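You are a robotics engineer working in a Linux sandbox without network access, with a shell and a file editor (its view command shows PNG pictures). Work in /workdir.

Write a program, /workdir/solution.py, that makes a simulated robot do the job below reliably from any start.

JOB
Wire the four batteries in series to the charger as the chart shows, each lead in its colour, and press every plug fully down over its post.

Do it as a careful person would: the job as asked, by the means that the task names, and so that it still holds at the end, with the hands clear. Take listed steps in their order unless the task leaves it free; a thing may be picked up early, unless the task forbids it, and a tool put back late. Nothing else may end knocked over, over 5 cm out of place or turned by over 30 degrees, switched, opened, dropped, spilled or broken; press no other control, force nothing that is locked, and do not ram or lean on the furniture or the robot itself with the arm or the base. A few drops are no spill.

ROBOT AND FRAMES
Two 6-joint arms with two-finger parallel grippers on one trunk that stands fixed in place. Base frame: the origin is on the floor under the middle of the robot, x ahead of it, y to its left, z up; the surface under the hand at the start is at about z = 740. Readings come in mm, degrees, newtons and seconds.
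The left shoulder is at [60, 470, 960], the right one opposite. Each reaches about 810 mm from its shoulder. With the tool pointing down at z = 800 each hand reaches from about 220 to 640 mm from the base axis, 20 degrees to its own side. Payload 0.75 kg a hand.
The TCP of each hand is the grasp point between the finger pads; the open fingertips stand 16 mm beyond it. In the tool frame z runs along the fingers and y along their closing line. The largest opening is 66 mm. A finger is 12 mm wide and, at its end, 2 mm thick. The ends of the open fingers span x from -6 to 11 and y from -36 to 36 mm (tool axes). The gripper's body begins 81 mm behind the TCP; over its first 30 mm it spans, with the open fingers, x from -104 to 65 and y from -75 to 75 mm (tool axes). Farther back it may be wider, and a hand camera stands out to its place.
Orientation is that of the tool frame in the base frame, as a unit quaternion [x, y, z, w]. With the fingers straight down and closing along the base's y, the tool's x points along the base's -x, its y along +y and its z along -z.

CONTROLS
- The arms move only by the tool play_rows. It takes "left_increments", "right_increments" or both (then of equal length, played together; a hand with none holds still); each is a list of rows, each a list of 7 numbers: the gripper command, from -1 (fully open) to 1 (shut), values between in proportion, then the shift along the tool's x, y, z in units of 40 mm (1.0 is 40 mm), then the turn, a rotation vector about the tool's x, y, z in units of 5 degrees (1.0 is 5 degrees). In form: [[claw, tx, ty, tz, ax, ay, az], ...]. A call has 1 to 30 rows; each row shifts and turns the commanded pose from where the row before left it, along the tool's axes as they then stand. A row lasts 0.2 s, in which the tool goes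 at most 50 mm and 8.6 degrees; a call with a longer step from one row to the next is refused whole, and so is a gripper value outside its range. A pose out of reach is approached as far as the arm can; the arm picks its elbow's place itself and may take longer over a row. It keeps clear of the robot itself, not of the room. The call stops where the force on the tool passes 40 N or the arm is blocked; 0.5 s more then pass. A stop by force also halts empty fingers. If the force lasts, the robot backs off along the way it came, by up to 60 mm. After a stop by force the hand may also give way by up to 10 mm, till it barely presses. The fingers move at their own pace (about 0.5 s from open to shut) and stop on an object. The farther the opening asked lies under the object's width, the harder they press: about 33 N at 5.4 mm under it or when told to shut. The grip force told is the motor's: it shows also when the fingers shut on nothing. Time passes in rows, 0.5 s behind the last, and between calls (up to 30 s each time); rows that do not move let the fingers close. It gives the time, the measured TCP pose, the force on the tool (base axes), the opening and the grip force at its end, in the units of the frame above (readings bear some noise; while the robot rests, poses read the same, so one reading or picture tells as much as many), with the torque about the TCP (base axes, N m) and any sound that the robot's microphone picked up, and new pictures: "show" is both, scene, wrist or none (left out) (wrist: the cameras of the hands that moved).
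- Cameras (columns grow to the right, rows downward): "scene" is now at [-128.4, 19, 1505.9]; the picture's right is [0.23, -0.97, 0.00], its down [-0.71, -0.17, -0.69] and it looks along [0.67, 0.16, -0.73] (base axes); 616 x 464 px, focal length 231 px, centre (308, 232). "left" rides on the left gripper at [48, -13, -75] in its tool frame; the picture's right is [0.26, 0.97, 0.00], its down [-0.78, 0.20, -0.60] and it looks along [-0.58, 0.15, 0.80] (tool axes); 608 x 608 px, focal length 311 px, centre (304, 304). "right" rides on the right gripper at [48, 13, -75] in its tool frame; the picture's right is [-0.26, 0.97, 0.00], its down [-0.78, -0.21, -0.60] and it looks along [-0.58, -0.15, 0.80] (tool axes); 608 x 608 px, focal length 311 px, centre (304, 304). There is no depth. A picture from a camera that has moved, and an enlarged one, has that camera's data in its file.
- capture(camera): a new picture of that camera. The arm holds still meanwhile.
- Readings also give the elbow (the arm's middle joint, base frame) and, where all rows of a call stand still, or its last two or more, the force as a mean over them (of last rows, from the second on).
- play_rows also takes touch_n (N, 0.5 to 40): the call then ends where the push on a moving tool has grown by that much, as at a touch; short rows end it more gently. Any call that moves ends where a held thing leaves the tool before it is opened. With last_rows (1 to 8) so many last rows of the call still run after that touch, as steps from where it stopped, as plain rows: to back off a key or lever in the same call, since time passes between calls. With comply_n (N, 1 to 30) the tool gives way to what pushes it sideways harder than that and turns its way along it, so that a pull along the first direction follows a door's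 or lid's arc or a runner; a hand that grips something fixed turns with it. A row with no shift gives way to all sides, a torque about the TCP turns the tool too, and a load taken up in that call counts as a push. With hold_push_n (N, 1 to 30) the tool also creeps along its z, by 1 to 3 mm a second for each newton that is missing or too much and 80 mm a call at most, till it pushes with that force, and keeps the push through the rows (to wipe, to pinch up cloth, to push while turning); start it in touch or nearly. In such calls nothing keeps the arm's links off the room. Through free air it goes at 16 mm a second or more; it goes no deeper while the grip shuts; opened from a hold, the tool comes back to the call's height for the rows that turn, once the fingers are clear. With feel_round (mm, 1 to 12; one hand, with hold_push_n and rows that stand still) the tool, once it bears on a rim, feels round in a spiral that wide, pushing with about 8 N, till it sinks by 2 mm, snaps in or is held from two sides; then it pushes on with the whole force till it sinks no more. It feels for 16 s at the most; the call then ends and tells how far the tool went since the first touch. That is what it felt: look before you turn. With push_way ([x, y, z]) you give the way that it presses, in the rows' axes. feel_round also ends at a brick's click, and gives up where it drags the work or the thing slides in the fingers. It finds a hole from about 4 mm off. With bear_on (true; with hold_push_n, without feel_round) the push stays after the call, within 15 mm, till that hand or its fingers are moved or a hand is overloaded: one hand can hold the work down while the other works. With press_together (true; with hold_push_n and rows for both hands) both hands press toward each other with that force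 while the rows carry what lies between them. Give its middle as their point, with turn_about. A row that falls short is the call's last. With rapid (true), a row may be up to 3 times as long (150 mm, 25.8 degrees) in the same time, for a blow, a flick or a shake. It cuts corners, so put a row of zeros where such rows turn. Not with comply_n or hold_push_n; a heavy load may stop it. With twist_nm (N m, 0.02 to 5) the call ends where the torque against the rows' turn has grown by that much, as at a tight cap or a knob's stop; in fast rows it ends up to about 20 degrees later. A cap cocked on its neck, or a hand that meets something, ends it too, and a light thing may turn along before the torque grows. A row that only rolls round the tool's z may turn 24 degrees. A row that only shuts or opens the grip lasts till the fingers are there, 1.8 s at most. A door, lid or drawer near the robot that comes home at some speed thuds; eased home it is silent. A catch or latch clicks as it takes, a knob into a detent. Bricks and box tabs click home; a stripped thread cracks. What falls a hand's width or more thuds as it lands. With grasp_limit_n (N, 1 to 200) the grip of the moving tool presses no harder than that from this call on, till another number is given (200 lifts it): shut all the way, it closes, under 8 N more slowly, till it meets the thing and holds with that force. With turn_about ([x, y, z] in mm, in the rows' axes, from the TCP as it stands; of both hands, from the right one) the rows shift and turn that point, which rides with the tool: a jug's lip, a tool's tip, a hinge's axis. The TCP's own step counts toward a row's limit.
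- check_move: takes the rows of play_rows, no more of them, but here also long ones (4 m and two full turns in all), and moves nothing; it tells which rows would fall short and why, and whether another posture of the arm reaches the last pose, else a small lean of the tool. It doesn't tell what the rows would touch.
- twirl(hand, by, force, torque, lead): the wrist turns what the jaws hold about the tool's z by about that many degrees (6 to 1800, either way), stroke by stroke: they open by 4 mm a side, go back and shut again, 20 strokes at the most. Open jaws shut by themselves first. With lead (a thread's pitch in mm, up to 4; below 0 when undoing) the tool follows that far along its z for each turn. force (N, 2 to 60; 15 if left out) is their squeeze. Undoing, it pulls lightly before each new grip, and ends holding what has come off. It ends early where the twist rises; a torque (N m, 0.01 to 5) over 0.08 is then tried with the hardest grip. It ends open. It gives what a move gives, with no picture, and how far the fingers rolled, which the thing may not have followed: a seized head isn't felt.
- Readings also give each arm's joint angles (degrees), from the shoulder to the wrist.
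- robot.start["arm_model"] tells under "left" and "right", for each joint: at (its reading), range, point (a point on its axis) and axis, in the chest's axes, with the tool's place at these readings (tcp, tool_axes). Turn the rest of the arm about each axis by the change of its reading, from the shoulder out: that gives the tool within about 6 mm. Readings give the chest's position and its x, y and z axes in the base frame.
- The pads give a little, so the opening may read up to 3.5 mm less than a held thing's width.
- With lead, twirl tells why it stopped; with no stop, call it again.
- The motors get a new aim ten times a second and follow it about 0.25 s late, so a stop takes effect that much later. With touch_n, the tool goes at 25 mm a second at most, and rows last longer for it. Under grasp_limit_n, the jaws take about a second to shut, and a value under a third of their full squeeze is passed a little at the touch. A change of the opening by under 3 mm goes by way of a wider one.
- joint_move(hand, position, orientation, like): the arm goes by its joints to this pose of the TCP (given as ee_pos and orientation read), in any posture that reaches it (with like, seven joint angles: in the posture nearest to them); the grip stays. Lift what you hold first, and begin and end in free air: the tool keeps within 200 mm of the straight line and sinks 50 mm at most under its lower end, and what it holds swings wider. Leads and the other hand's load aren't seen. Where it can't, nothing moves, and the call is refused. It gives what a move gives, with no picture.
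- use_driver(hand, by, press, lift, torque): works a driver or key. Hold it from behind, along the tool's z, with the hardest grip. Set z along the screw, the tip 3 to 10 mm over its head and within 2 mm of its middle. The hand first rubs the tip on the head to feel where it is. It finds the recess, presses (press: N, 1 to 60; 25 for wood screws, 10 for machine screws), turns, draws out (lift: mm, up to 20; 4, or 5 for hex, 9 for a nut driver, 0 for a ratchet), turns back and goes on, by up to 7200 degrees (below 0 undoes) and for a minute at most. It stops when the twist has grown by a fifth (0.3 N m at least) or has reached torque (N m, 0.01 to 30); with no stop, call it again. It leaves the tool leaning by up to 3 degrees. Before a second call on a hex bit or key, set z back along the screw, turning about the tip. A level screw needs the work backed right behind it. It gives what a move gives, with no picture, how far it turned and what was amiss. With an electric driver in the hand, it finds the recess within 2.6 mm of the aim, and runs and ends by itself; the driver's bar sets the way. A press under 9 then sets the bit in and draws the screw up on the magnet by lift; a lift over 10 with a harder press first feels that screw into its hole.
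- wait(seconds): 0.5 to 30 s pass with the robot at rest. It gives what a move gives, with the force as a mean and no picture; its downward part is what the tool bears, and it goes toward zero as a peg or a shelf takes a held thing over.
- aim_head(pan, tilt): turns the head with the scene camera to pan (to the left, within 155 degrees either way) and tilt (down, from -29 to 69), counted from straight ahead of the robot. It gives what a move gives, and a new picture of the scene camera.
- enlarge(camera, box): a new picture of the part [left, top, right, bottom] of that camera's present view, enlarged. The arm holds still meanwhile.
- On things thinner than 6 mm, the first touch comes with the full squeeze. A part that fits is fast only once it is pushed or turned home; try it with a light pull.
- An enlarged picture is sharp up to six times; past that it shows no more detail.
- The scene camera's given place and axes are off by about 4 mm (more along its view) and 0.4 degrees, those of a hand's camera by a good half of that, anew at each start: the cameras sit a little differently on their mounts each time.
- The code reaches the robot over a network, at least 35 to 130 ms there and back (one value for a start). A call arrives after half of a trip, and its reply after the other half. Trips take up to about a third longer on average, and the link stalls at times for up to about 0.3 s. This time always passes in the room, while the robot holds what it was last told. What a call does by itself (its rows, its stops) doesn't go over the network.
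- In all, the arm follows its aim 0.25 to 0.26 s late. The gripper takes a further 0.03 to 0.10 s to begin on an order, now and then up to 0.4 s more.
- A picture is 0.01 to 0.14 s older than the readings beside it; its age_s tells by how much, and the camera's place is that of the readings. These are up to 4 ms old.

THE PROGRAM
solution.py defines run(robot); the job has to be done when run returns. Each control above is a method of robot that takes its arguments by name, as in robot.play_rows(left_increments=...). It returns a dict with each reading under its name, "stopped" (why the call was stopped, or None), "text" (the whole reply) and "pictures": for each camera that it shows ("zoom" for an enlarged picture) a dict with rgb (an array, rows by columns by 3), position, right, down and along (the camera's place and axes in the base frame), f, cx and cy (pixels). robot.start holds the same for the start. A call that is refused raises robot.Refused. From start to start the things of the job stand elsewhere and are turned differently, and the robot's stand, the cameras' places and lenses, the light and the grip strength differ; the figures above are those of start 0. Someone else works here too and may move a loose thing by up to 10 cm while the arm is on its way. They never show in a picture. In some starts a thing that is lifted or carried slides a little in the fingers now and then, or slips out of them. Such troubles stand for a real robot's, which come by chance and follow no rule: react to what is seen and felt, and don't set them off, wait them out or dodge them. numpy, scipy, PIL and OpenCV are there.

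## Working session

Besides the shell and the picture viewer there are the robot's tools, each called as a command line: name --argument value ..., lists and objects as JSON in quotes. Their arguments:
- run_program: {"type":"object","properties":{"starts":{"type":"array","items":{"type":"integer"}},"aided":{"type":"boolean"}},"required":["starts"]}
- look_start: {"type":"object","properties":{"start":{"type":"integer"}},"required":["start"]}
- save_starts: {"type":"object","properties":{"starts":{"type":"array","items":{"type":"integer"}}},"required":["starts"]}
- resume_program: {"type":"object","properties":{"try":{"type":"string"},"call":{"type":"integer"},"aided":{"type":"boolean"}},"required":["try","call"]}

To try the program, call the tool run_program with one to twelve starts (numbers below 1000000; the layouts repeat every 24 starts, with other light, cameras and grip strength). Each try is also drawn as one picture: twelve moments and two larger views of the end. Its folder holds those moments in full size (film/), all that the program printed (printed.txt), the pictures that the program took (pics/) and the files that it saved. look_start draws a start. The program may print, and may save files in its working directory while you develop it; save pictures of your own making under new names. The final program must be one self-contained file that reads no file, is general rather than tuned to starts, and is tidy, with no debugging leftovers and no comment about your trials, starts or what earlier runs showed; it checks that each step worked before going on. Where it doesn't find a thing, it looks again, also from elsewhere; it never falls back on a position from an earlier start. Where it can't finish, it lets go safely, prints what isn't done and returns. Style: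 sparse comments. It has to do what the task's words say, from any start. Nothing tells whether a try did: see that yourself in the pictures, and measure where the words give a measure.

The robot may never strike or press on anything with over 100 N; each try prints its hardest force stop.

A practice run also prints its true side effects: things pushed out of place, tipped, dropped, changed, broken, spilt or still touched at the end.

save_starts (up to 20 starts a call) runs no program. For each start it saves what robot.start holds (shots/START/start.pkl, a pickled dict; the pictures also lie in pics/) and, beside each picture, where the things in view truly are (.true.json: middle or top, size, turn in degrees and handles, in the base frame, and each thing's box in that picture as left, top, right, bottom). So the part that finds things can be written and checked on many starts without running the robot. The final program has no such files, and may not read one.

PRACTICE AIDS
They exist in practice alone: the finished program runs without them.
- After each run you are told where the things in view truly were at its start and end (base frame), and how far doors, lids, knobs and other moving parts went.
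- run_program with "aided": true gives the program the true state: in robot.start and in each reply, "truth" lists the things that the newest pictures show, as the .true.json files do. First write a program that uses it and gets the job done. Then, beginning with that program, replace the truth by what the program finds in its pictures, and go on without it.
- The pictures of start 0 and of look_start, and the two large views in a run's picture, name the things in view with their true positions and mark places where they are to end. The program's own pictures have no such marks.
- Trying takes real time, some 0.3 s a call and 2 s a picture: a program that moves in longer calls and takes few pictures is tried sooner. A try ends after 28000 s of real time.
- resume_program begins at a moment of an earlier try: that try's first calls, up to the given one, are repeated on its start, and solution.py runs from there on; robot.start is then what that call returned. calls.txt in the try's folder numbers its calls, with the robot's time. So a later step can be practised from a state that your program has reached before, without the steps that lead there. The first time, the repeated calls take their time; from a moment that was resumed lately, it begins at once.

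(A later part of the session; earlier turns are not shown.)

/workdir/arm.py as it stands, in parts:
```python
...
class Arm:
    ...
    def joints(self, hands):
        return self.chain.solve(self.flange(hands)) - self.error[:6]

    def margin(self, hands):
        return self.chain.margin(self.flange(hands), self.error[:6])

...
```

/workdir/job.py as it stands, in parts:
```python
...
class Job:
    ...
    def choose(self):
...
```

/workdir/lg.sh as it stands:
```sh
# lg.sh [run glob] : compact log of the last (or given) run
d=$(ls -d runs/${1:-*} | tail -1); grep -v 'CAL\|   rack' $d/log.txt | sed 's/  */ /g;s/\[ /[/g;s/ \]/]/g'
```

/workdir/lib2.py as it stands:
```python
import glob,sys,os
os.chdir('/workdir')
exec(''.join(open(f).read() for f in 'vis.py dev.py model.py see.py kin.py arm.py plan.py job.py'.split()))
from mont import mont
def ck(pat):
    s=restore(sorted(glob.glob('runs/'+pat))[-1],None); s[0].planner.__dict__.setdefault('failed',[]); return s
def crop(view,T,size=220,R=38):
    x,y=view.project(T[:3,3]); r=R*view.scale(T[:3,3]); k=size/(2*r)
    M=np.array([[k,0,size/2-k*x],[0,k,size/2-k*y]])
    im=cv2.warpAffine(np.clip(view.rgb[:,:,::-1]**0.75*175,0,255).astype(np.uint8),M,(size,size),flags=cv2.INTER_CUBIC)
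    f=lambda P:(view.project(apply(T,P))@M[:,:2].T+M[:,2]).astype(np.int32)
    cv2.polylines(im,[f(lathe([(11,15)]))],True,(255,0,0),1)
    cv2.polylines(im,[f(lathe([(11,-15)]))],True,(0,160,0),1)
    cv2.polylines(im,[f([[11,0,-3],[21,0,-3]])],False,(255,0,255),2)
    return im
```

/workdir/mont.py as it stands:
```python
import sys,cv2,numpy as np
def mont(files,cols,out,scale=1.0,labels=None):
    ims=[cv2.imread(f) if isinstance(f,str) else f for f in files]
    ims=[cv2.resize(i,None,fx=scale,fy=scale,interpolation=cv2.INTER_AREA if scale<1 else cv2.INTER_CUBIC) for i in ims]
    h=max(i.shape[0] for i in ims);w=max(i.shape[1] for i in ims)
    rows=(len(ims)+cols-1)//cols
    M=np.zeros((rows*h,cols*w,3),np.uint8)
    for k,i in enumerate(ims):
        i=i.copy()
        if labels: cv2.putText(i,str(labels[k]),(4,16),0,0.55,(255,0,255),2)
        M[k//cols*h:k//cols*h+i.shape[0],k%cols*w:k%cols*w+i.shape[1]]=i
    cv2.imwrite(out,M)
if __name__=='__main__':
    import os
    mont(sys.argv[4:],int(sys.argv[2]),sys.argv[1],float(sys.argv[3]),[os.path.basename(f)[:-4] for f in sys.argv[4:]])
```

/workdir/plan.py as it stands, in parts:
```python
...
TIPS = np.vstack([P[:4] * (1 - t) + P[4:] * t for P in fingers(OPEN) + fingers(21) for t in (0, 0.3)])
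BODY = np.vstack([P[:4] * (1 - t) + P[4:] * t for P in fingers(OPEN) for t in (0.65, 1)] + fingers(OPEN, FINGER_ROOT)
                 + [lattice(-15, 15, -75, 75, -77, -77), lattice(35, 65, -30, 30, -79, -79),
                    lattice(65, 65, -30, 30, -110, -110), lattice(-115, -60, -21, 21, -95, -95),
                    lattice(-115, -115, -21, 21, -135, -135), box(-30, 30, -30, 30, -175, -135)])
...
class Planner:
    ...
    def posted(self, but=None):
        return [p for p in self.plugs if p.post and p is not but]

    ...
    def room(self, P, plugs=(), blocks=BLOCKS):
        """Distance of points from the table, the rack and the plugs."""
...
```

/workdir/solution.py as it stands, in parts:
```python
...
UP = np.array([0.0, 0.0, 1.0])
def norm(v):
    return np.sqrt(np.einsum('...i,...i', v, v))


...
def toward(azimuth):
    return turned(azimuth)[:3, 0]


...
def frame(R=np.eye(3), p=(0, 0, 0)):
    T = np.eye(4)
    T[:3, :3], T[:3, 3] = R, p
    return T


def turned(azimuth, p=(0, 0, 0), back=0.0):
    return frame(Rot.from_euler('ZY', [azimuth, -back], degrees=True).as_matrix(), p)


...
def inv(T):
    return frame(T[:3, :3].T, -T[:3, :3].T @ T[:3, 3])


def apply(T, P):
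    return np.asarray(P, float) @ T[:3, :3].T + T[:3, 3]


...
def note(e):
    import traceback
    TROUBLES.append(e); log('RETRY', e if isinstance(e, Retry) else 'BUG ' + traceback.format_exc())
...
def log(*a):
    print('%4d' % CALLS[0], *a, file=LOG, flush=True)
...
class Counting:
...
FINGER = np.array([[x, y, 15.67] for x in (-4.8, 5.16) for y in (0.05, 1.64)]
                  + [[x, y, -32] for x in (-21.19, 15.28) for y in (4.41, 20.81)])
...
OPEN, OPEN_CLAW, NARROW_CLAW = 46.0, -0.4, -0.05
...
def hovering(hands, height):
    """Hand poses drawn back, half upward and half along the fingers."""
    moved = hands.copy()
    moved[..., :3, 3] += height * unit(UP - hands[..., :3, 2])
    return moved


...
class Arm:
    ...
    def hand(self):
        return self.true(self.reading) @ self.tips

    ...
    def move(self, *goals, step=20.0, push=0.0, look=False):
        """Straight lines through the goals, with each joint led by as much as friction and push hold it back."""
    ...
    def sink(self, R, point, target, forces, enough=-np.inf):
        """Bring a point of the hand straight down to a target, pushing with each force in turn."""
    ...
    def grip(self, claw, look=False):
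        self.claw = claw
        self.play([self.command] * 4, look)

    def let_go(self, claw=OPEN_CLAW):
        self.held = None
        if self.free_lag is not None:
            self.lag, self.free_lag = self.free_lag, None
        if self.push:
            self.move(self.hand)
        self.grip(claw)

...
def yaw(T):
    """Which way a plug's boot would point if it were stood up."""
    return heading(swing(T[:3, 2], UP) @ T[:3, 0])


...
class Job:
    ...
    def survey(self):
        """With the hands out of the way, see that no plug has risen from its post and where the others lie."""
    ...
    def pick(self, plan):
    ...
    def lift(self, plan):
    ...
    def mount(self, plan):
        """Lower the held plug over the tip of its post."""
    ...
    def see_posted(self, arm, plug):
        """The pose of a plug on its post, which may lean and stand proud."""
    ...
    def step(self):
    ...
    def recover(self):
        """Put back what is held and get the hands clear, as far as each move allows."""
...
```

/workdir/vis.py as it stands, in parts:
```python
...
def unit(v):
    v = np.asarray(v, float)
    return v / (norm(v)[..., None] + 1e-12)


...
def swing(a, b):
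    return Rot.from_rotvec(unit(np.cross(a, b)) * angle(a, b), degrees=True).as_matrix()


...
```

```bash
cd /workdir; cat > expI.py <<'E'

def checkpoint(*a): pass
def run(robot):
    robot = Counting(robot)
    job = Job(robot)
    def truth(arm, plug):
        th = arm.reply.get('truth') or []
        th = th['things'] if isinstance(th, dict) else th
        return [(x['tilt'], x['centre'][2], x['foot_top_z']) for x in th if x['name'] == plug.colour + ' plug' and norm(x['centre'] - plug.at) < 30]
    count = [0]
    normal_insert, normal_press = job.insert, job.press
    def light(plan):
        arm, plug = plan.arm, plan.plug
        plug.pose, plug.post = turned(yaw(arm.hand @ arm.held), plan.goal[:3, 3]), plan.post
        job.home[plan.post] = plug
        arm.sink((plan.goal @ inv(arm.held))[:3, :3], arm.held[:3, 3], plug.at, (2,), 7.0)
        arm.let_go(NARROW_CLAW)
    def trial(arm, plug):
        R = arm.hand[:3, :3]
        tip = FINGER[0 if R[2, 0] > 0 else 2] * [1, 0, 1]
        top = plug.at + 15 * UP
        arm.move(frame(R, top + 22 * UP - R @ tip), step=10); arm.grip(1)
        def look(tag):
            arm.move(arm.hand)
            arm.move(frame(R, top + 16 * UP - R @ tip), step=10, look=True)
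            seen = job.see_posted(arm, plug)
            t = truth(arm, plug)
            log('EXP', plug.post, tag, t, 'lean', seen[:2, 2] * 57.3, 'off', seen[:3, 3] - plug.at)
            return t and (t[0][0] >= 3 or t[0][1] >= 851)
        def push(a, b, forces=(5, 12, 20), r=0, h=3):
            for _ in range(3):
                arm.move(frame(R, top + a + h * UP - R @ tip), step=4)
                if norm((apply(arm.hand, tip) - top - a)[:2]) < 2: break
            arm.sink(R, tip, top + b, forces, -5)
            if r:
                z = apply(arm.hand, tip)[2]
                ring = [frame(R, np.append((top + a + r * toward(b))[:2], z) - R @ tip) for b in range(0, 720, 45)]
                arm.move(*ring, frame(R, np.append((top + a)[:2], z) - R @ tip), step=3, push=arm.push)
            return 'from %s to %s' % (a[:2], (apply(arm.hand, tip) - top))
        look('--- light')
        count[0] += 1
        d = toward(count[0] * 100); z = np.zeros(3)
        if look('cocked ' + push((3 + count[0] % 3 * 2) * d, 8 * d, h=10)):
            if look('centre ' + push(z, z)):
                look('wiggle ' + push(z, z, (5, 12, 16), 2.5))
                if look('centre ' + push(z, z)):
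                    look('hard ' + push(z, z, (5, 12, 20, 28)))
        arm.move(hovering(arm.hand, 30), step=15)
    def press(arm, plug):
        plan = job.plan
        for k in range(6):
            trial(arm, plug)
            arm.claw = OPEN_CLAW
            arm.move(hovering(plug.pose @ plan.grip, 40), step=15)
            job.pick(plan); job.lift(plan); job.mount(plan)
            (light if k < 5 else normal_insert)(plan)
        normal_press(arm, plug)
    job.insert, job.press = light, press
    for _ in range(2):
        job.plan = None
        try:
            job.survey()
            job.step()
        except Exception as e:
            note(e); job.recover()
E
cat ok_043.py expI.py > solution.py; python3 -c "import solution"
```

```text
(no output)
```

run_program --starts '[22,27]' --aided true

```text
start 22: the program ran to its end; ended at 696 s after 450 calls; force stops 0; side effects: none; picture: runs/047_start22/film.png
truly, at the start (base frame, mm): red lead middle [485.0, 298.0, 746.0]; red plug middle [516.0, 399.0, 755.0], turned -110.0 degrees; red plug middle [444.0, 201.0, 755.0], turned 70.0 degrees; yellow lead middle [378.0, 176.0, 746.0]; yellow plug middle [373.0, 281.0, 755.0], turned -85.0 degrees; yellow plug middle [391.0, 71.0, 755.0], turned 95.0 degrees; yellow lead middle [436.0, 36.0, 746.0]; yellow plug middle [440.0, 142.0, 755.0], turned -94.0 degrees; yellow plug middle [424.0, -69.0, 755.0], turned 86.0 degrees; yellow lead middle [324.0, -188.0, 746.0]; yellow plug middle [347.0, -85.0, 755.0], turned -100.0 degrees; yellow plug middle [311.0, -293.0, 755.0], turned 80.0 degrees; black lead middle [414.0, -266.0, 746.0]; black plug middle [394.0, -163.0, 755.0], turned -82.0 degrees; black plug middle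 [425.0, -372.0, 755.0], turned 98.0 degrees
truly, at the end (base frame, mm): red lead middle [485.0, 298.0, 746.0]; red plug middle [516.0, 399.0, 755.0], turned -110.0 degrees; red plug middle [444.0, 201.0, 755.0], turned 70.0 degrees; yellow lead middle [378.0, 176.0, 746.0]; yellow plug middle [373.0, 281.0, 755.0], turned -85.0 degrees; yellow plug middle [391.0, 71.0, 755.0], turned 95.0 degrees; yellow lead middle [436.0, 36.0, 746.0]; yellow plug middle [440.0, 142.0, 755.0], turned -94.0 degrees; yellow plug middle [424.0, -69.0, 755.0], turned 86.0 degrees; yellow lead middle [324.0, -188.0, 746.0]; yellow plug middle [347.0, -85.0, 755.0], turned -100.0 degrees; yellow plug middle [311.0, -293.0, 755.0], turned 80.0 degrees; black lead middle [517.0, -196.0, 839.0]; black plug middle [517.0, -155.0, 850.0], turned -30.0 degrees

start 27: the program ran to its end; ended at 369 s after 230 calls; force stops 0; side effects: none; picture: runs/047_start27/film.png
truly, at the start (base frame, mm): red lead middle [477.0, 270.0, 746.0]; red plug middle [520.0, 367.0, 755.0], turned -117.0 degrees; red plug middle [426.0, 178.0, 755.0], turned 63.0 degrees; yellow lead middle [313.0, 43.0, 746.0]; yellow plug middle [312.0, 149.0, 755.0], turned -87.0 degrees; yellow plug middle [322.0, -62.0, 755.0], turned 93.0 degrees; yellow lead middle [401.0, -15.0, 746.0]; yellow plug middle [378.0, 88.0, 755.0], turned -79.0 degrees; yellow plug middle [414.0, -120.0, 755.0], turned 99.0 degrees; yellow lead middle [389.0, -134.0, 746.0]; yellow plug middle [398.0, -29.0, 755.0], turned -90.0 degrees; yellow plug middle [389.0, -240.0, 755.0], turned 87.0 degrees; black lead middle [404.0, -279.0, 746.0]; black plug middle [409.0, -174.0, 755.0], turned -95.0 degrees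; black plug middle [390.0, -384.0, 755.0], turned 85.0 degrees
truly, at the end (base frame, mm): red lead middle [477.0, 270.0, 746.0]; red plug middle [520.0, 367.0, 755.0], turned -117.0 degrees; red plug middle [426.0, 178.0, 755.0], turned 63.0 degrees; yellow lead middle [313.0, 43.0, 746.0]; yellow plug middle [312.0, 149.0, 755.0], turned -87.0 degrees; yellow plug middle [322.0, -62.0, 755.0], turned 93.0 degrees; yellow lead middle [401.0, -15.0, 756.0]; yellow plug middle [379.0, 82.0, 755.0], turned -85.0 degrees; yellow plug middle [453.0, -98.0, 753.0], turned 114.0 degrees; yellow lead middle [358.0, -240.0, 748.0]; yellow plug middle [359.0, -345.0, 751.0], turned 68.0 degrees; yellow plug middle [363.0, -135.0, 751.0], turned -92.0 degrees; black lead middle [517.0, -246.0, 823.0]; black plug middle [514.0, -157.0, 850.0], turned -82.0 degrees; black plug middle [474.0, -281.0, 755.0], turned -12.0 degrees; wiring chart middle [896.0, 8.0, 873.0], turned -89.0 degrees
```

```bash
cd /workdir; for s in 22 27; do sh lg.sh 047_start$s | grep -E "EXP|RETRY|proud|PLAN" | cut -c1-170; done
```

```text
 6 PLAN right black p[395.5 -162.2 755.4] tilt 2 boot -83/1 -> charger - boot 130 lay 175 cost 4.4 grip az -10 tilt 30 [51. 63. 59. -16. 81. 154.]
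 26 EXP charger - --- light [(4, 856.0, [840.0, 872.0])] lean [0. 0.] off [0. 0. 0.]
 33 EXP charger - cocked from [-0.9 4.9] to [-0.6 7.9 2.9] [(2, 855.0, [839.0, 870.0])] lean [0. 0.] off [0. 0. 0.]
 39 EXP charger - centre from [0. 0.] to [-1. -1.7 -0.9] [(0, 850.0, [835.0, 865.0])] lean [0. 0.] off [0. 0. 0.]
 57 EXP charger - --- light [(2, 856.0, [840.0, 872.0])] lean [-1.8 6.6] off [2.3 -5.8 12.4]
 63 EXP charger - cocked from [-6.6 -2.4] to [-7.7 -4.9 -0.4] [(0, 850.0, [835.0, 865.0])] lean [9.8 -4.] off [0.5 -5.2 5.9]
 84 EXP charger - --- light [(2, 856.0, [841.0, 872.0])] lean [0.2 -5.8] off [0.6 -0.9 7.4]
 90 EXP charger - cocked from [1.5 -2.6] to [6.5 -13.6 1.3] [(4, 856.0, [840.0, 872.0])] lean [7.6 -5.2] off [0.4 -2.3 7.6]
 96 EXP charger - centre from [0. 0.] to [-0.6 2.3 -0.9] [(0, 850.0, [835.0, 865.0])] lean [0. 0.] off [0. 0. 0.]
 114 EXP charger - --- light [(5, 857.0, [840.0, 873.0])] lean [0. 0.] off [0. 0. 0.]
 120 EXP charger - cocked from [3.8 3.2] to [10.4 1.7 2.5] [(2, 855.0, [840.0, 871.0])] lean [0. 8.2] off [0.1 -0.6 4.8]
 128 EXP charger - centre from [0. 0.] to [-1.6 1.9 -0.7] [(0, 850.0, [835.0, 865.0])] lean [0. 0.] off [0. 0. 0.]
 147 EXP charger - --- light [(6, 856.0, [840.0, 873.0])] lean [0. 0.] off [0. 0. 0.]
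 153 EXP charger - cocked from [-5.4 4.5] to [-7.5 3.6 3.1] [(2, 855.0, [839.0, 870.0])] lean [0. 0.] off [0. 0. 0.]
 159 EXP charger - centre from [0. 0.] to [0.6 -0.1 0.2] [(0, 850.0, [835.0, 865.0])] lean [0. 0.] off [0. 0. 0.]
 186 EXP charger - --- light [(10, 857.0, [839.0, 875.0])] lean [-3.2 7.2] off [-1.9 3.2 5.8]
 192 EXP charger - cocked from [-1.5 -2.6] to [0.3 -18. 0.6] [(3, 857.0, [841.0, 873.0])] lean [0. 0.] off [0. 0. 0.]
 198 EXP charger - centre from [0. 0.] to [1. 1.7 -0.6] [(0, 850.0, [835.0, 865.0])] lean [0. 0.] off [0. 0. 0.]
 234 proud charger - -1.5 [-0.5 0.1 -1.] [18.2 36.] core 1.00
 234 PLAN right black p[464.7 -184.1 751.] tilt 90 boot 88/22 -> 4 - boot -100 cost 4.2 grip az 110 tilt 50 [49. 47. 103. -85. 27. -47.]
 253 EXP 4 - --- light [(1, 856.0, [840.0, 871.0])] lean [-5.2 -3.7] off [0.2 0.5 4.6]
 260 EXP 4 - cocked from [4.7 -1.7] to [10.3 -15.7 -15.1] [(3, 853.0, [837.0, 869.0])] lean [-5.6 -1.2] off [0.3 1.3 1.2]
 266 EXP 4 - centre from [0. 0.] to [-0.8 -1.1 -1.2] [(0, 850.0, [835.0, 865.0])] lean [-3.4 -1.7] off [0.5 0.4 -1.]
 284 EXP 4 - --- light [(1, 856.0, [841.0, 872.0])] lean [-1.7 -2.6] off [1. 0.7 5.2]
 290 EXP 4 - cocked from [1.2 6.9] to [-5.9 16.5 0.5] [(1, 855.0, [839.0, 870.0])] lean [-4.2 -2.3] off [0.5 0.8 3.6]
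 296 EXP 4 - centre from [0. 0.] to [0.1 -0.7 -0.6] [(0, 850.0, [835.0, 865.0])] lean [-3.6 -1.8] off [0.5 0.5 -1.]
 314 EXP 4 - --- light [(2, 857.0, [841.0, 872.0])] lean [-1.6 -2.4] off [0.9 0.6 5.6]
 321 EXP 4 - cocked from [-3. 0.] to [-21. -13.5 -38.6] [(10, 857.0, [840.0, 874.0])] lean [9.8 4.6] off [3.2 2. 5.8]
 328 EXP 4 - centre from [0. 0.] to [0.6 -0.5 -0.8] [(0, 850.0, [835.0, 865.0])] lean [2.8 6.4] off [-0.9 -1.1 0.5]
 346 EXP 4 - --- light [(1, 856.0, [841.0, 872.0])] lean [0.2 1.5] off [1.5 1.9 5.3]
 352 EXP 4 - cocked from [0.9 -4.9] to [-8.6 -17.3 -31.] [(4, 857.0, [840.0, 873.0])] lean [1.7 5.8] off [1.4 2.5 5.4]
 359 EXP 4 - centre from [0. 0.] to [0.8 -0. -0.5] [(0, 850.0, [835.0, 865.0])] lean [0.6 3.7] off [-0.2 -0.5 -0.1]
 383 EXP 4 - --- light [(2, 857.0, [841.0, 872.0])] lean [-2. -2.5] off [0.4 0.8 6.2]
 389 EXP 4 - cocked from [6.6 2.4] to [10.5 2.3 3.6] [(2, 855.0, [839.0, 871.0])] lean [2.6 2.4] off [1.2 1.4 4.1]
 395 EXP 4 - centre from [0. 0.] to [-0.6 0.2 -1.] [(0, 850.0, [835.0, 865.0])] lean [-0. 0.1] off [0.7 1.1 -0.6]
 413 EXP 4 - --- light [(0, 856.0, [841.0, 872.0])] lean [2.1 3.9] off [0.5 1.1 6.2]
 419 EXP 4 - cocked from [-1.5 2.6] to [-12.4 14.6 -0.4] [(2, 855.0, [840.0, 870.0])] lean [1.2 2.4] off [0.9 1.8 4.4]
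 425 EXP 4 - centre from [0. 0.] to [-0.5 0.3 -0.7] [(0, 850.0, [835.0, 865.0])] lean [0.4 1.2] off [0.7 1.3 -0.5]
 6 PLAN right yellow p[401.1 -28.1 755.2] tilt 1 boot -87/0 -> [345. -350. 756.] boot 90 lay 90 cost 11.0 grip az 60 tilt 30 [63. 66. 51. -34. 67. 105.]
 27 PLAN right black p[412.6 -172.4 755.3] tilt 2 boot -90/1 -> 4 - boot -80 lay -125 cost 5.1 grip az 180 tilt 30 [29. 44. 98. 53. 32. -105.]
 46 EXP 4 - --- light [(4, 856.0, [840.0, 872.0])] lean [-0.8 1.2] off [0.4 2.4 3.5]
 52 EXP 4 - cocked from [-0.9 4.9] to [1.5 4.6 3.] [(3, 855.0, [839.0, 870.0])] lean [-0.3 5.9] off [0.4 2.2 0.8]
 60 EXP 4 - centre from [0. 0.] to [-1.5 1.8 -1.9] [(0, 850.0, [835.0, 865.0])] lean [-0.6 0.9] off [0.3 1.1 -2.6]
 78 EXP 4 - --- light [(5, 857.0, [841.0, 873.0])] lean [0.8 11.8] off [0. 0.7 5.2]
 84 EXP 4 - cocked from [-6.6 -2.4] to [-6.2 -7.4 -1.3] [(0, 850.0, [835.0, 865.0])] lean [1.1 0.5] off [-0.1 -0. -1.3]
 102 EXP 4 - --- light [(4, 858.0, [842.0, 874.0])] lean [0.8 7.6] off [-0. 1.5 5.5]
 108 EXP 4 - cocked from [1.5 -2.6] to [6. -9.8 2.7] [(2, 856.0, [840.0, 871.0])] lean [1.9 2.] off [0.4 0.2 3.9]
 114 EXP 4 - centre from [0. 0.] to [0.3 -0.7 -1.2] [(1, 850.0, [835.0, 865.0])] lean [0.1 1.] off [-0.1 0.5 -1.9]
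 132 EXP 4 - --- light [(3, 856.0, [840.0, 872.0])] lean [-0.5 3.] off [0.2 2.3 3.1]
 138 EXP 4 - cocked from [3.8 3.2] to [8.1 3.7 2.8] [(2, 856.0, [840.0, 871.0])] lean [1.7 4.7] off [0.8 1.8 2.5]
 144 EXP 4 - centre from [0. 0.] to [-0.1 -1.7 -1.2] [(0, 850.0, [835.0, 865.0])] lean [-0.6 2.8] off [0.4 1.4 -3.6]
 162 EXP 4 - --- light [(2, 858.0, [842.0, 873.0])] lean [-0.3 2.3] off [0.2 1.9 4.8]
 168 EXP 4 - cocked from [-5.4 4.5] to [-9. 6.7 3.1] [(4, 856.0, [840.0, 872.0])] lean [-0.1 5.] off [0.2 2.3 3.1]
 175 EXP 4 - centre from [0. 0.] to [1.6 -3.3 -1.3] [(0, 850.0, [835.0, 865.0])] lean [-0.9 1.5] off [0.3 0.9 -2.5]
 193 EXP 4 - --- light [(3, 857.0, [841.0, 873.0])] lean [-0.5 5.4] off [-0.1 1.2 4.8]
 199 EXP 4 - cocked from [-1.5 -2.6] to [-0.5 -11.8 1.7] [(1, 855.0, [840.0, 870.0])] lean [1.3 3.1] off [0.3 0.7 2.7]
 205 EXP 4 - centre from [0. 0.] to [-0.8 0.7 -1.] [(0, 850.0, [835.0, 865.0])] lean [0.5 1.4] off [-0. 0.9 -2.2]
```

```bash
cd /workdir; sh lg.sh 043_start24 | awk '($1>=129 && $1<=142)||($1>=174&&$1<=193)' | grep -v "proud\|survey" | cut -c1-170;  sh lg.sh 043_start27 | awk '($1>=211 && $1<=240)' | grep -v "proud\|survey" | cut -c1-170; cat > t39.py <<'E'
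exec(open('lib2.py').read())
def show(job,plan,held):
    turns=np.arange(-48,49,8); hands=np.array([plan.goal@turned(a) for a in turns])@inv(held); arm=plan.arm
    P=job.planner.posted(plan.plug)
    for a,h in zip(turns,hands): print(a,'margin %.1f'%arm.margin(h),arm.joints(h).round(),'tips %.1f body %.1f'%tuple(job.planner.room(apply(h,X),P).min() for X in (TIPS,BODY)))
def mk(held,p,z):
    return frame(swing(held[:3,2],unit(z))@held[:3,:3],p)
job=ck('043_start24/ck_0129_plan*')[0]; plan=job.choose()
show(job,plan,mk(inv(plan.grip),[0.8,-0.1,11.7],[-53.2,1.5,-21.2]))
job,plan=ck('043_start27/ck_0219_mount*')
show(job,plan,mk(plan.arm.held,[11.4,-0.1,14.8],[-50.2,.2,-27.6]))
E
python3 t39.py
```

```text
 129 FREE 3 - D 160 az -126 p[409.8 -182.3 751.] tilt 90 boot -21/81 top rel 16 share 0.72 link 0.96
 129 route room 51 n 42
 129 PLAN right yellow p[409.8 -182.3 751.] tilt 90 boot -21/81 -> 4 + boot 170 cost 3.7 grip az -170 tilt 50 [28. 43. 113. 106. 23. 40.]
 130 inspect 0.75 p[414.3 -179.4 749.6] tilt 90 boot -22/83 off [4.5 2.9 -1.4]
 131 near 28 74/91 p[409.8 -182.3 751.] tilt 87 boot -2/82 miss [5.5 -2.8 -26.]
 132 near 0 95/116 p[409.8 -182.3 751.] tilt 90 boot -21/83 miss [0. -1.4 1.]
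 133 width 20.6
 134 held [0.8 -0.1 11.7] [-53.2 1.5 -21.2] 0.81 TURNED 16
 134 adapt -48 inf
 134 RETRY the yellow plug cannot go onto 4 + the way it is held
 142 FREE 3 - D 158 az -126 p[410.8 -180.7 751.] tilt 90 boot -30/69 top rel 7 share 0.41 link 0.96
 142 second inf stand 24.7
 142 route room 56 n 33
 142 PLAN right yellow p[504.6 -53.7 850.] tilt 0 boot -88/0 -> 3 - boot -100 lay -145 cost 9.9 grip az 170 tilt 25 [37. 57. 50. 20. 54. -50.]
 174 FREE 3 - D 156 az -135 p[393.7 -163.1 751.] tilt 90 boot -39/41 top rel 6 share 0.73 link 0.97
 174 second 13.6 stand 21.9
 174 route room 53 n 50
 174 PLAN right yellow p[393.7 -163.1 751.] tilt 90 boot -39/41 -> 4 + boot -120 cost 13.6 grip az -140 tilt 55 [34. 41. 115. 114. 16. 59.]
 176 inspect 0.75 p[398.5 -160.5 751.] tilt 90 boot -40/50 off [4.8 2.6 -0.1]
 176 second inf stand 17.6
 176 route room 14 n 24
 177 near 28 79/92 p[393.7 -163.1 751.] tilt 91 boot -42/47 miss [8.7 -5. -24.7]
 178 near 0 89/117 p[393.7 -163.1 751.] tilt 91 boot -44/48 miss [1.6 -7. -0.2]
 179 near 0 96/114 p[393.7 -163.1 751.] tilt 91 boot -44/48 miss [3.4 -5.5 0.3]
 180 near 0 96/117 p[393.7 -163.1 751.] tilt 91 boot -44/48 miss [2.9 -5.8 0.8]
 181 near 0 95/117 p[393.7 -163.1 751.] tilt 91 boot -44/48 miss [2.6 -5.9 0.9]
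 182 width 20.9
 183 held [0.4 0. 11.7] [-51.6 -0.2 -24.8] 0.82 
 193 FREE 3 - D 180 az -113 p[433.2 -218.5 751.] tilt 90 boot 27/63 top rel 51 share 0.71 link 0.98
 193 second inf stand inf
 193 route room 60 n 32
 193 PLAN right yellow p[504.6 -53.7 850.] tilt 0 boot -101/0 -> 3 - boot -90 lay -135 cost 13.6 grip az 180 tilt 30 [37. 54. 57. 26. 47. -52.]
 211 FREE 2 - D 163 az -154 p[369.6 -35.5 751.] tilt 90 boot 73/-3 top rel -43 share 0.74 link 0.96
 211 route room 50 n 36
 211 PLAN left yellow p[369.6 -35.5 751.] tilt 90 boot 73/-3 -> 3 + boot -150 cost 7.9 grip az 90 tilt 60 [-66. 58. 70. 36. 34. 102.]
 213 inspect 0.73 p[366.7 -37.3 745.3] tilt 90 boot 73/-7 off [-2.9 -1.8 -5.7]
 214 near 28 83/104 p[369.6 -35.5 751.] tilt 90 boot 72/-5 miss [5.5 3.5 -25.6]
 215 near 0 105/132 p[369.6 -35.5 751.] tilt 92 boot 73/-3 miss [-1.1 0. -0.4]
 216 width 20.6
 217 held [11.3 -0.1 15.7] [-51.1 0.6 -25.9] 0.76 
 217 adapt -16 8.0
 219 held [11.4 -0.1 15.4] [-51. -0. -26.1] 0.73 
 219 foot [-5.9 -0.1 57.6] lean [-0.7 -0.7] F [4. -1.5 0.8]
 220 held [11.4 -0.1 14.8] [-50.2 0.2 -27.6] 0.72 TURNED 21
 220 foot [0.5 1.4 28.1] lean [0.3 1.] F [-7.8 5. 1.9]
 220 adapt -48 inf
 220 RETRY the yellow plug cannot go onto 3 + the way it is held
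 220 margin -0.2397282500417532 [-36. 74. 18. -53. 42. 63.] 6/45
 229 FREE 2 - D 166 az -147 p[378.3 -56. 751.] tilt 90 boot 78/62 top rel -45 share 0.72 link 0.96
 229 route room 22 n 36
 229 PLAN left yellow p[378.3 -56. 751.] tilt 90 boot 78/62 -> 3 + boot 150 cost 7.7 grip az 150 tilt 55 [-69. 66. 55. 41. 46. 98.]
 231 inspect 0.79 p[375.7 -57.1 744.5] tilt 90 boot 78/68 off [-2.6 -1.2 -6.5]
 231 route room 36 n 36
 232 near 28 76/89 p[378.3 -56. 751.] tilt 89 boot 77/68 miss [5.8 1.5 -26.2]
 233 near 0 94/111 p[378.3 -56. 751.] tilt 92 boot 84/70 miss [0.8 2.5 -0.8]
 234 width 20.9
 235 held [1.9 -0. 12.3] [-48.5 -1. -30.5] 0.81 
 235 adapt 32 10.1
 237 held [2. -0. 12.3] [-48.6 -1.2 -30.3] 0.69 
 237 foot [-1.7 -2.2 61.8] lean [-0.1 0.3] F [2.3 -4.1 1.8]
 238 held [2. 0. 12.3] [-48.5 -1.3 -30.4] 0.73 
 238 foot [-1.5 -1.5 32.7] lean [-0.1 0.] F [0.2 0.1 2.8]
 239 held [2. 0. 12.3] [-48.5 -1.2 -30.5] 0.75 
 239 foot [-1.5 -0.8 25.4] lean [-0.3 0.1] F [0.9 -2.3 2.7]
 240 held [2.1 0. 11.8] [-47.8 -1.6 -31.5] 0.63 
 240 foot [-1.5 0.4 15.5] lean [-1. -0.2] F [-7.3 7.9 1.8]
-48 margin -12.6 [ 49.  93.   0. -69.  93. 100.] tips 8.3 body -4.6
-40 margin 3.9 [ 50.  76.  34. -71.  79. 113.] tips 8.8 body -11.5
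-32 margin 11.0 [ 49.  69.  48. -75.  70. 118.] tips 9.9 body -2.7
-24 margin 16.4 [ 49.  64.  59. -81.  61. 122.] tips 10.8 body -7.9
-16 margin 20.6 [ 47.  59.  68. -89.  53. 127.] tips 10.8 body -5.8
-8 margin 22.0 [ 46.  56.  76. -98.  46. 132.] tips 10.8 body -1.0
0 margin 10.2 [  43.   53.   82. -110.   39.  139.] tips 10.8 body 1.1
8 margin -0.4 [  41.   51.   86. -124.   34.  148.] tips 10.8 body -0.9
16 margin -1.8 [  37.   49.   90. -142.   29.  159.] tips 10.8 body -5.6
24 margin -3.6 [  34.   49.   91. -163.   27.  173.] tips 10.8 body -6.2
32 margin -4.6 [  30.   48.   92.  175.   26. -172.] tips 10.9 body -4.8
40 margin -2.7 [  27.   49.   91.  153.   28. -157.] tips 10.2 body -13.9
48 margin -1.1 [  23.   50.   88.  133.   31. -144.] tips 9.8 body -12.0
-48 margin -52.3 [-30.  90.   0. -63.  90.  91.] tips 19.3 body 22.8
-40 margin -42.2 [-30.  90.   0. -63.  83.  87.] tips 18.7 body 15.2
-32 margin -32.2 [-31.  90.   0. -62.  75.  83.] tips 18.5 body 15.1
-24 margin -22.7 [-32.  90.   0. -61.  68.  78.] tips 18.4 body 15.1
-16 margin -13.8 [-33.  90.   0. -58.  60.  73.] tips 18.5 body 10.2
-8 margin -9.6 [-34.  90.   0. -55.  52.  66.] tips 18.9 body 10.1
0 margin 0.9 [-36.  79.  21. -59.  38.  71.] tips 19.4 body 9.9
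8 margin 6.3 [-38.  74.  32. -60.  27.  70.] tips 20.3 body 0.2
16 margin 3.0 [-40.  71.  38. -57.  17.  63.] tips 21.2 body 1.8
24 margin -1.7 [-43.  69.  41. -36.   9.  38.] tips 21.3 body -0.5
32 margin -2.1 [-45.  69.  41.  24.   8. -27.] tips 21.6 body -0.9
40 margin 1.2 [-48.  70.  39.  52.  15. -59.] tips 22.0 body -0.1
48 margin 6.9 [-50.  73.  34.  57.  25. -68.] tips 22.0 body 6.3
```

```bash
cd /workdir; cat sv.py; for s in 293 41; do sh lg.sh 043_start$s | grep -E "PLAN|CAUGHT|survey" | head -6 | cut -c1-250; done; sh lg.sh 043_start24 | awk '$1<=30' | cut -c1-250; python3 sv.py 043_start24 0,1,2 1
```

```text
# sv.py run [indices]: montage of the survey pictures
import sys,glob,cv2,numpy as np
from mont import mont
d=sorted(glob.glob('runs/'+sys.argv[1]+'*'))[-1]
z=sorted(glob.glob(d+'/pics/*_zoom.png'))
ims=[np.hstack([cv2.imread(f) for f in z[i:i+3]]) for i in range(0,len(z)-2,3)]
calls=[l.split()[0] for l in open(d+'/log.txt') if ' survey' in l] if glob.glob(d+'/log.txt') else range(len(ims))
idx=[int(x) for x in sys.argv[2].split(',')] if len(sys.argv)>2 else range(len(ims))
w=ims[0].shape[1]
print(len(ims),ims[0].shape,list(enumerate(calls)))
cols=int(sys.argv[3]) if len(sys.argv)>3 else 2
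mont([ims[i][:,int(w*.2):int(w*.8)] for i in idx],cols,'viz/a.png',1500/cols/(w*.6),['%d:%s'%(i,calls[i]) for i in idx])
 6 survey r[406 198]0.78/3~0.9 r[470 408]0.78/4~0.9 y[334 260]0.79/3~0.9 y[378 136]0.77/3~0.9 y[380 -73]0.77/2~0.9 y[424 -79]0.76/5~0.9 y[336 -288]0.75/3~0.9 y[383 46]0.73/3~0.9 b[318 -160]0.76/1~0.7 b[326 -379]0.76/3~0.7
 6 CAUGHT yellow [336.4 -288.1 755.6] black [-6.7 3.7]
 6 PLAN right black p[325.7 -378.8 755.6] tilt 3 boot 91/-3 -> [345. -450. 756.] boot 70 lay 70 cost 1.0 grip az 180 tilt 30 [39. 38. 114. -34. 53. 157.]
 27 survey r[470 408]0.79/4~0.9 r[406 198]0.79/3~0.9 y[334 260]0.79/3~0.9 y[340 -288]0.79/3~0.9 y[378 136]0.78/3~0.9 y[380 -72]0.77/2~0.9 y[424 -79]0.77/4~0.9 y[383 46]0.72/3~0.9 b[344 -452]0.79/4~0.8 b[443 -256]0.67/90~0.8
 27 PLAN right black p[344. -451.9 755.8] tilt 4 boot 66/3 -> 4 - boot -80 lay -125 cost 4.6 grip az 180 tilt 30 [19. 37. 113. -28. 51. 157.]
 64 survey r[470 408]0.79/4~0.9 r[406 198]0.79/3~0.9 y[340 -288]0.79/3~0.9 y[334 260]0.79/3~0.9 y[380 -72]0.78/2~0.9 y[378 136]0.77/3~0.9 y[424 -79]0.77/4~0.9 y[383 46]0.73/3~0.9 b[439 -295]0.64/90~0.9
 6 survey r[326 314]0.80/2~0.8 r[373 99]0.79/1~0.8 y[326 -42]0.80/1~0.9 y[318 46]0.79/1~0.9 y[417 -121]0.79/2~0.9 y[426 99]0.78/2~0.9 y[387 -253]0.78/2~0.9 y[347 264]0.72/1~0.9 b[447 -447]0.79/3~0.8 b[437 -228]0.78/2~0.8
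 6 CAUGHT yellow [347.3 263.6 755.3] red [-9.5 -2.9]
 6 PLAN left red p[326. 314.1 755.4] tilt 2 boot -76/-1 -> [445. 350. 756.] boot -110 lay -110 cost 0.8 grip az -0 tilt 35 [-12. 32. 133. -94. 28. 156.]
 26 survey r[448 349]0.80/3~0.9 r[381 138]0.74/1~0.9 y[387 -253]0.80/1~0.9 y[366 252]0.80/2~0.9 y[326 -42]0.79/0~0.9 y[417 -121]0.79/2~0.9 y[426 99]0.78/2~0.9 y[322 44]0.77/0~0.9 b[447 -447]0.79/3~0.8 b[437 -228]0.78/3~0.8
 26 PLAN right black p[447. -447.2 755.6] tilt 3 boot 89/-2 -> 4 - boot -70 lay -115 cost 5.2 grip az 180 tilt 30 [20. 46. 96. -42. 55. 139.]
 64 survey r[448 349]0.79/3~0.9 r[381 138]0.74/1~0.9 y[387 -253]0.80/1~0.9 y[366 252]0.80/2~0.9 y[326 -42]0.80/1~0.9 y[417 -121]0.80/2~0.9 y[426 99]0.78/2~0.9 y[322 44]0.77/0~0.9 b[475 -298]0.65/90~0.9
 0 tips left [2.4 1. -1.4] [[255. 397.]]
 0 tips right [5.1 0.5 0.7] [[262.1 401.]]
 6 survey r[398 372]0.80/2~0.9 r[417 153]0.79/1~0.9 y[344 36]0.80/1~1.0 y[322 -254]0.80/1~0.9 y[395 -112]0.78/0~1.0 y[373 254]0.77/1~1.0 y[396 108]0.75/1~1.0 y[394 -47]0.69/1~0.9 b[316 -99]0.79/0~0.9 b[401 -302]0.78/1~0.9
 6 CAUGHT yellow [394.1 -46.6 755.1] yellow [6.1 -0.3]
 6 route room 64 n 43
 6 PLAN right yellow p[394.1 -46.6 755.1] tilt 1 boot -109/0 -> [345. -250. 756.] boot -90 lay -90 cost 5.8 grip az 70 tilt 30 [63. 67. 50. -32. 71. 117.]
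 7 inspect 0.70 p[395.3 -41.6 751.8] tilt 2 boot -110/-1 off [1.1 5. -3.4]
 8 near 28 75/95 p[394.1 -46.6 755.3] tilt 1 boot -110/-1 miss [-1.5 0.9 -28.6]
 9 near 0 84/116 p[394.1 -46.6 755.3] tilt 2 boot -111/-1 miss [1.2 0.3 0.8]
 10 width 20.1
 11 held [4. -0.2 19.1] [-27.6 -1.5 -50.2] 0.79 
 25 survey r[398 372]0.81/2~0.9 r[417 153]0.78/1~0.9 y[344 36]0.80/1~1.0 y[373 254]0.78/1~1.0 y[346 -246]0.78/9~0.9 y[396 105]0.78/1~1.0 y[416 -111]0.73/90~1.0 y[344 -463]0.61/1~0.9 b[351 -540]0.72/90~1.0 b[324 -414]0.46/90~1.0
 25 route room 27 n 53
 25 PLAN right black p[323.8 -414.3 751.] tilt 90 boot -87/53 -> [420. -300. 759.4] boot -86 lay -90 cost 14.3 grip az 42 tilt 90 [19. 27. 129. -17. 25. -147.]
 27 inspect 0.58 p[329.4 -415. 750.6] tilt 90 boot -81/60 off [5.6 -0.7 -0.5]
 27 route room 50 n 76
 27 PLAN right black p[351.2 -539.8 751.] tilt 90 boot 100/70 -> 4 - boot -80 lay -125 cost 20.5 grip az 150 tilt 65 [-30. 30. 134. 87. 21. 61.]
17 (464, 1848, 3) [(0, '6'), (1, '25'), (2, '62'), (3, '96'), (4, '129'), (5, '142'), (6, '174'), (7, '193'), (8, '227'), (9, '272'), (10, '304'), (11, '335'), (12, '366'), (13, '406'), (14, '438'), (15, '451'), (16, '482')]
```

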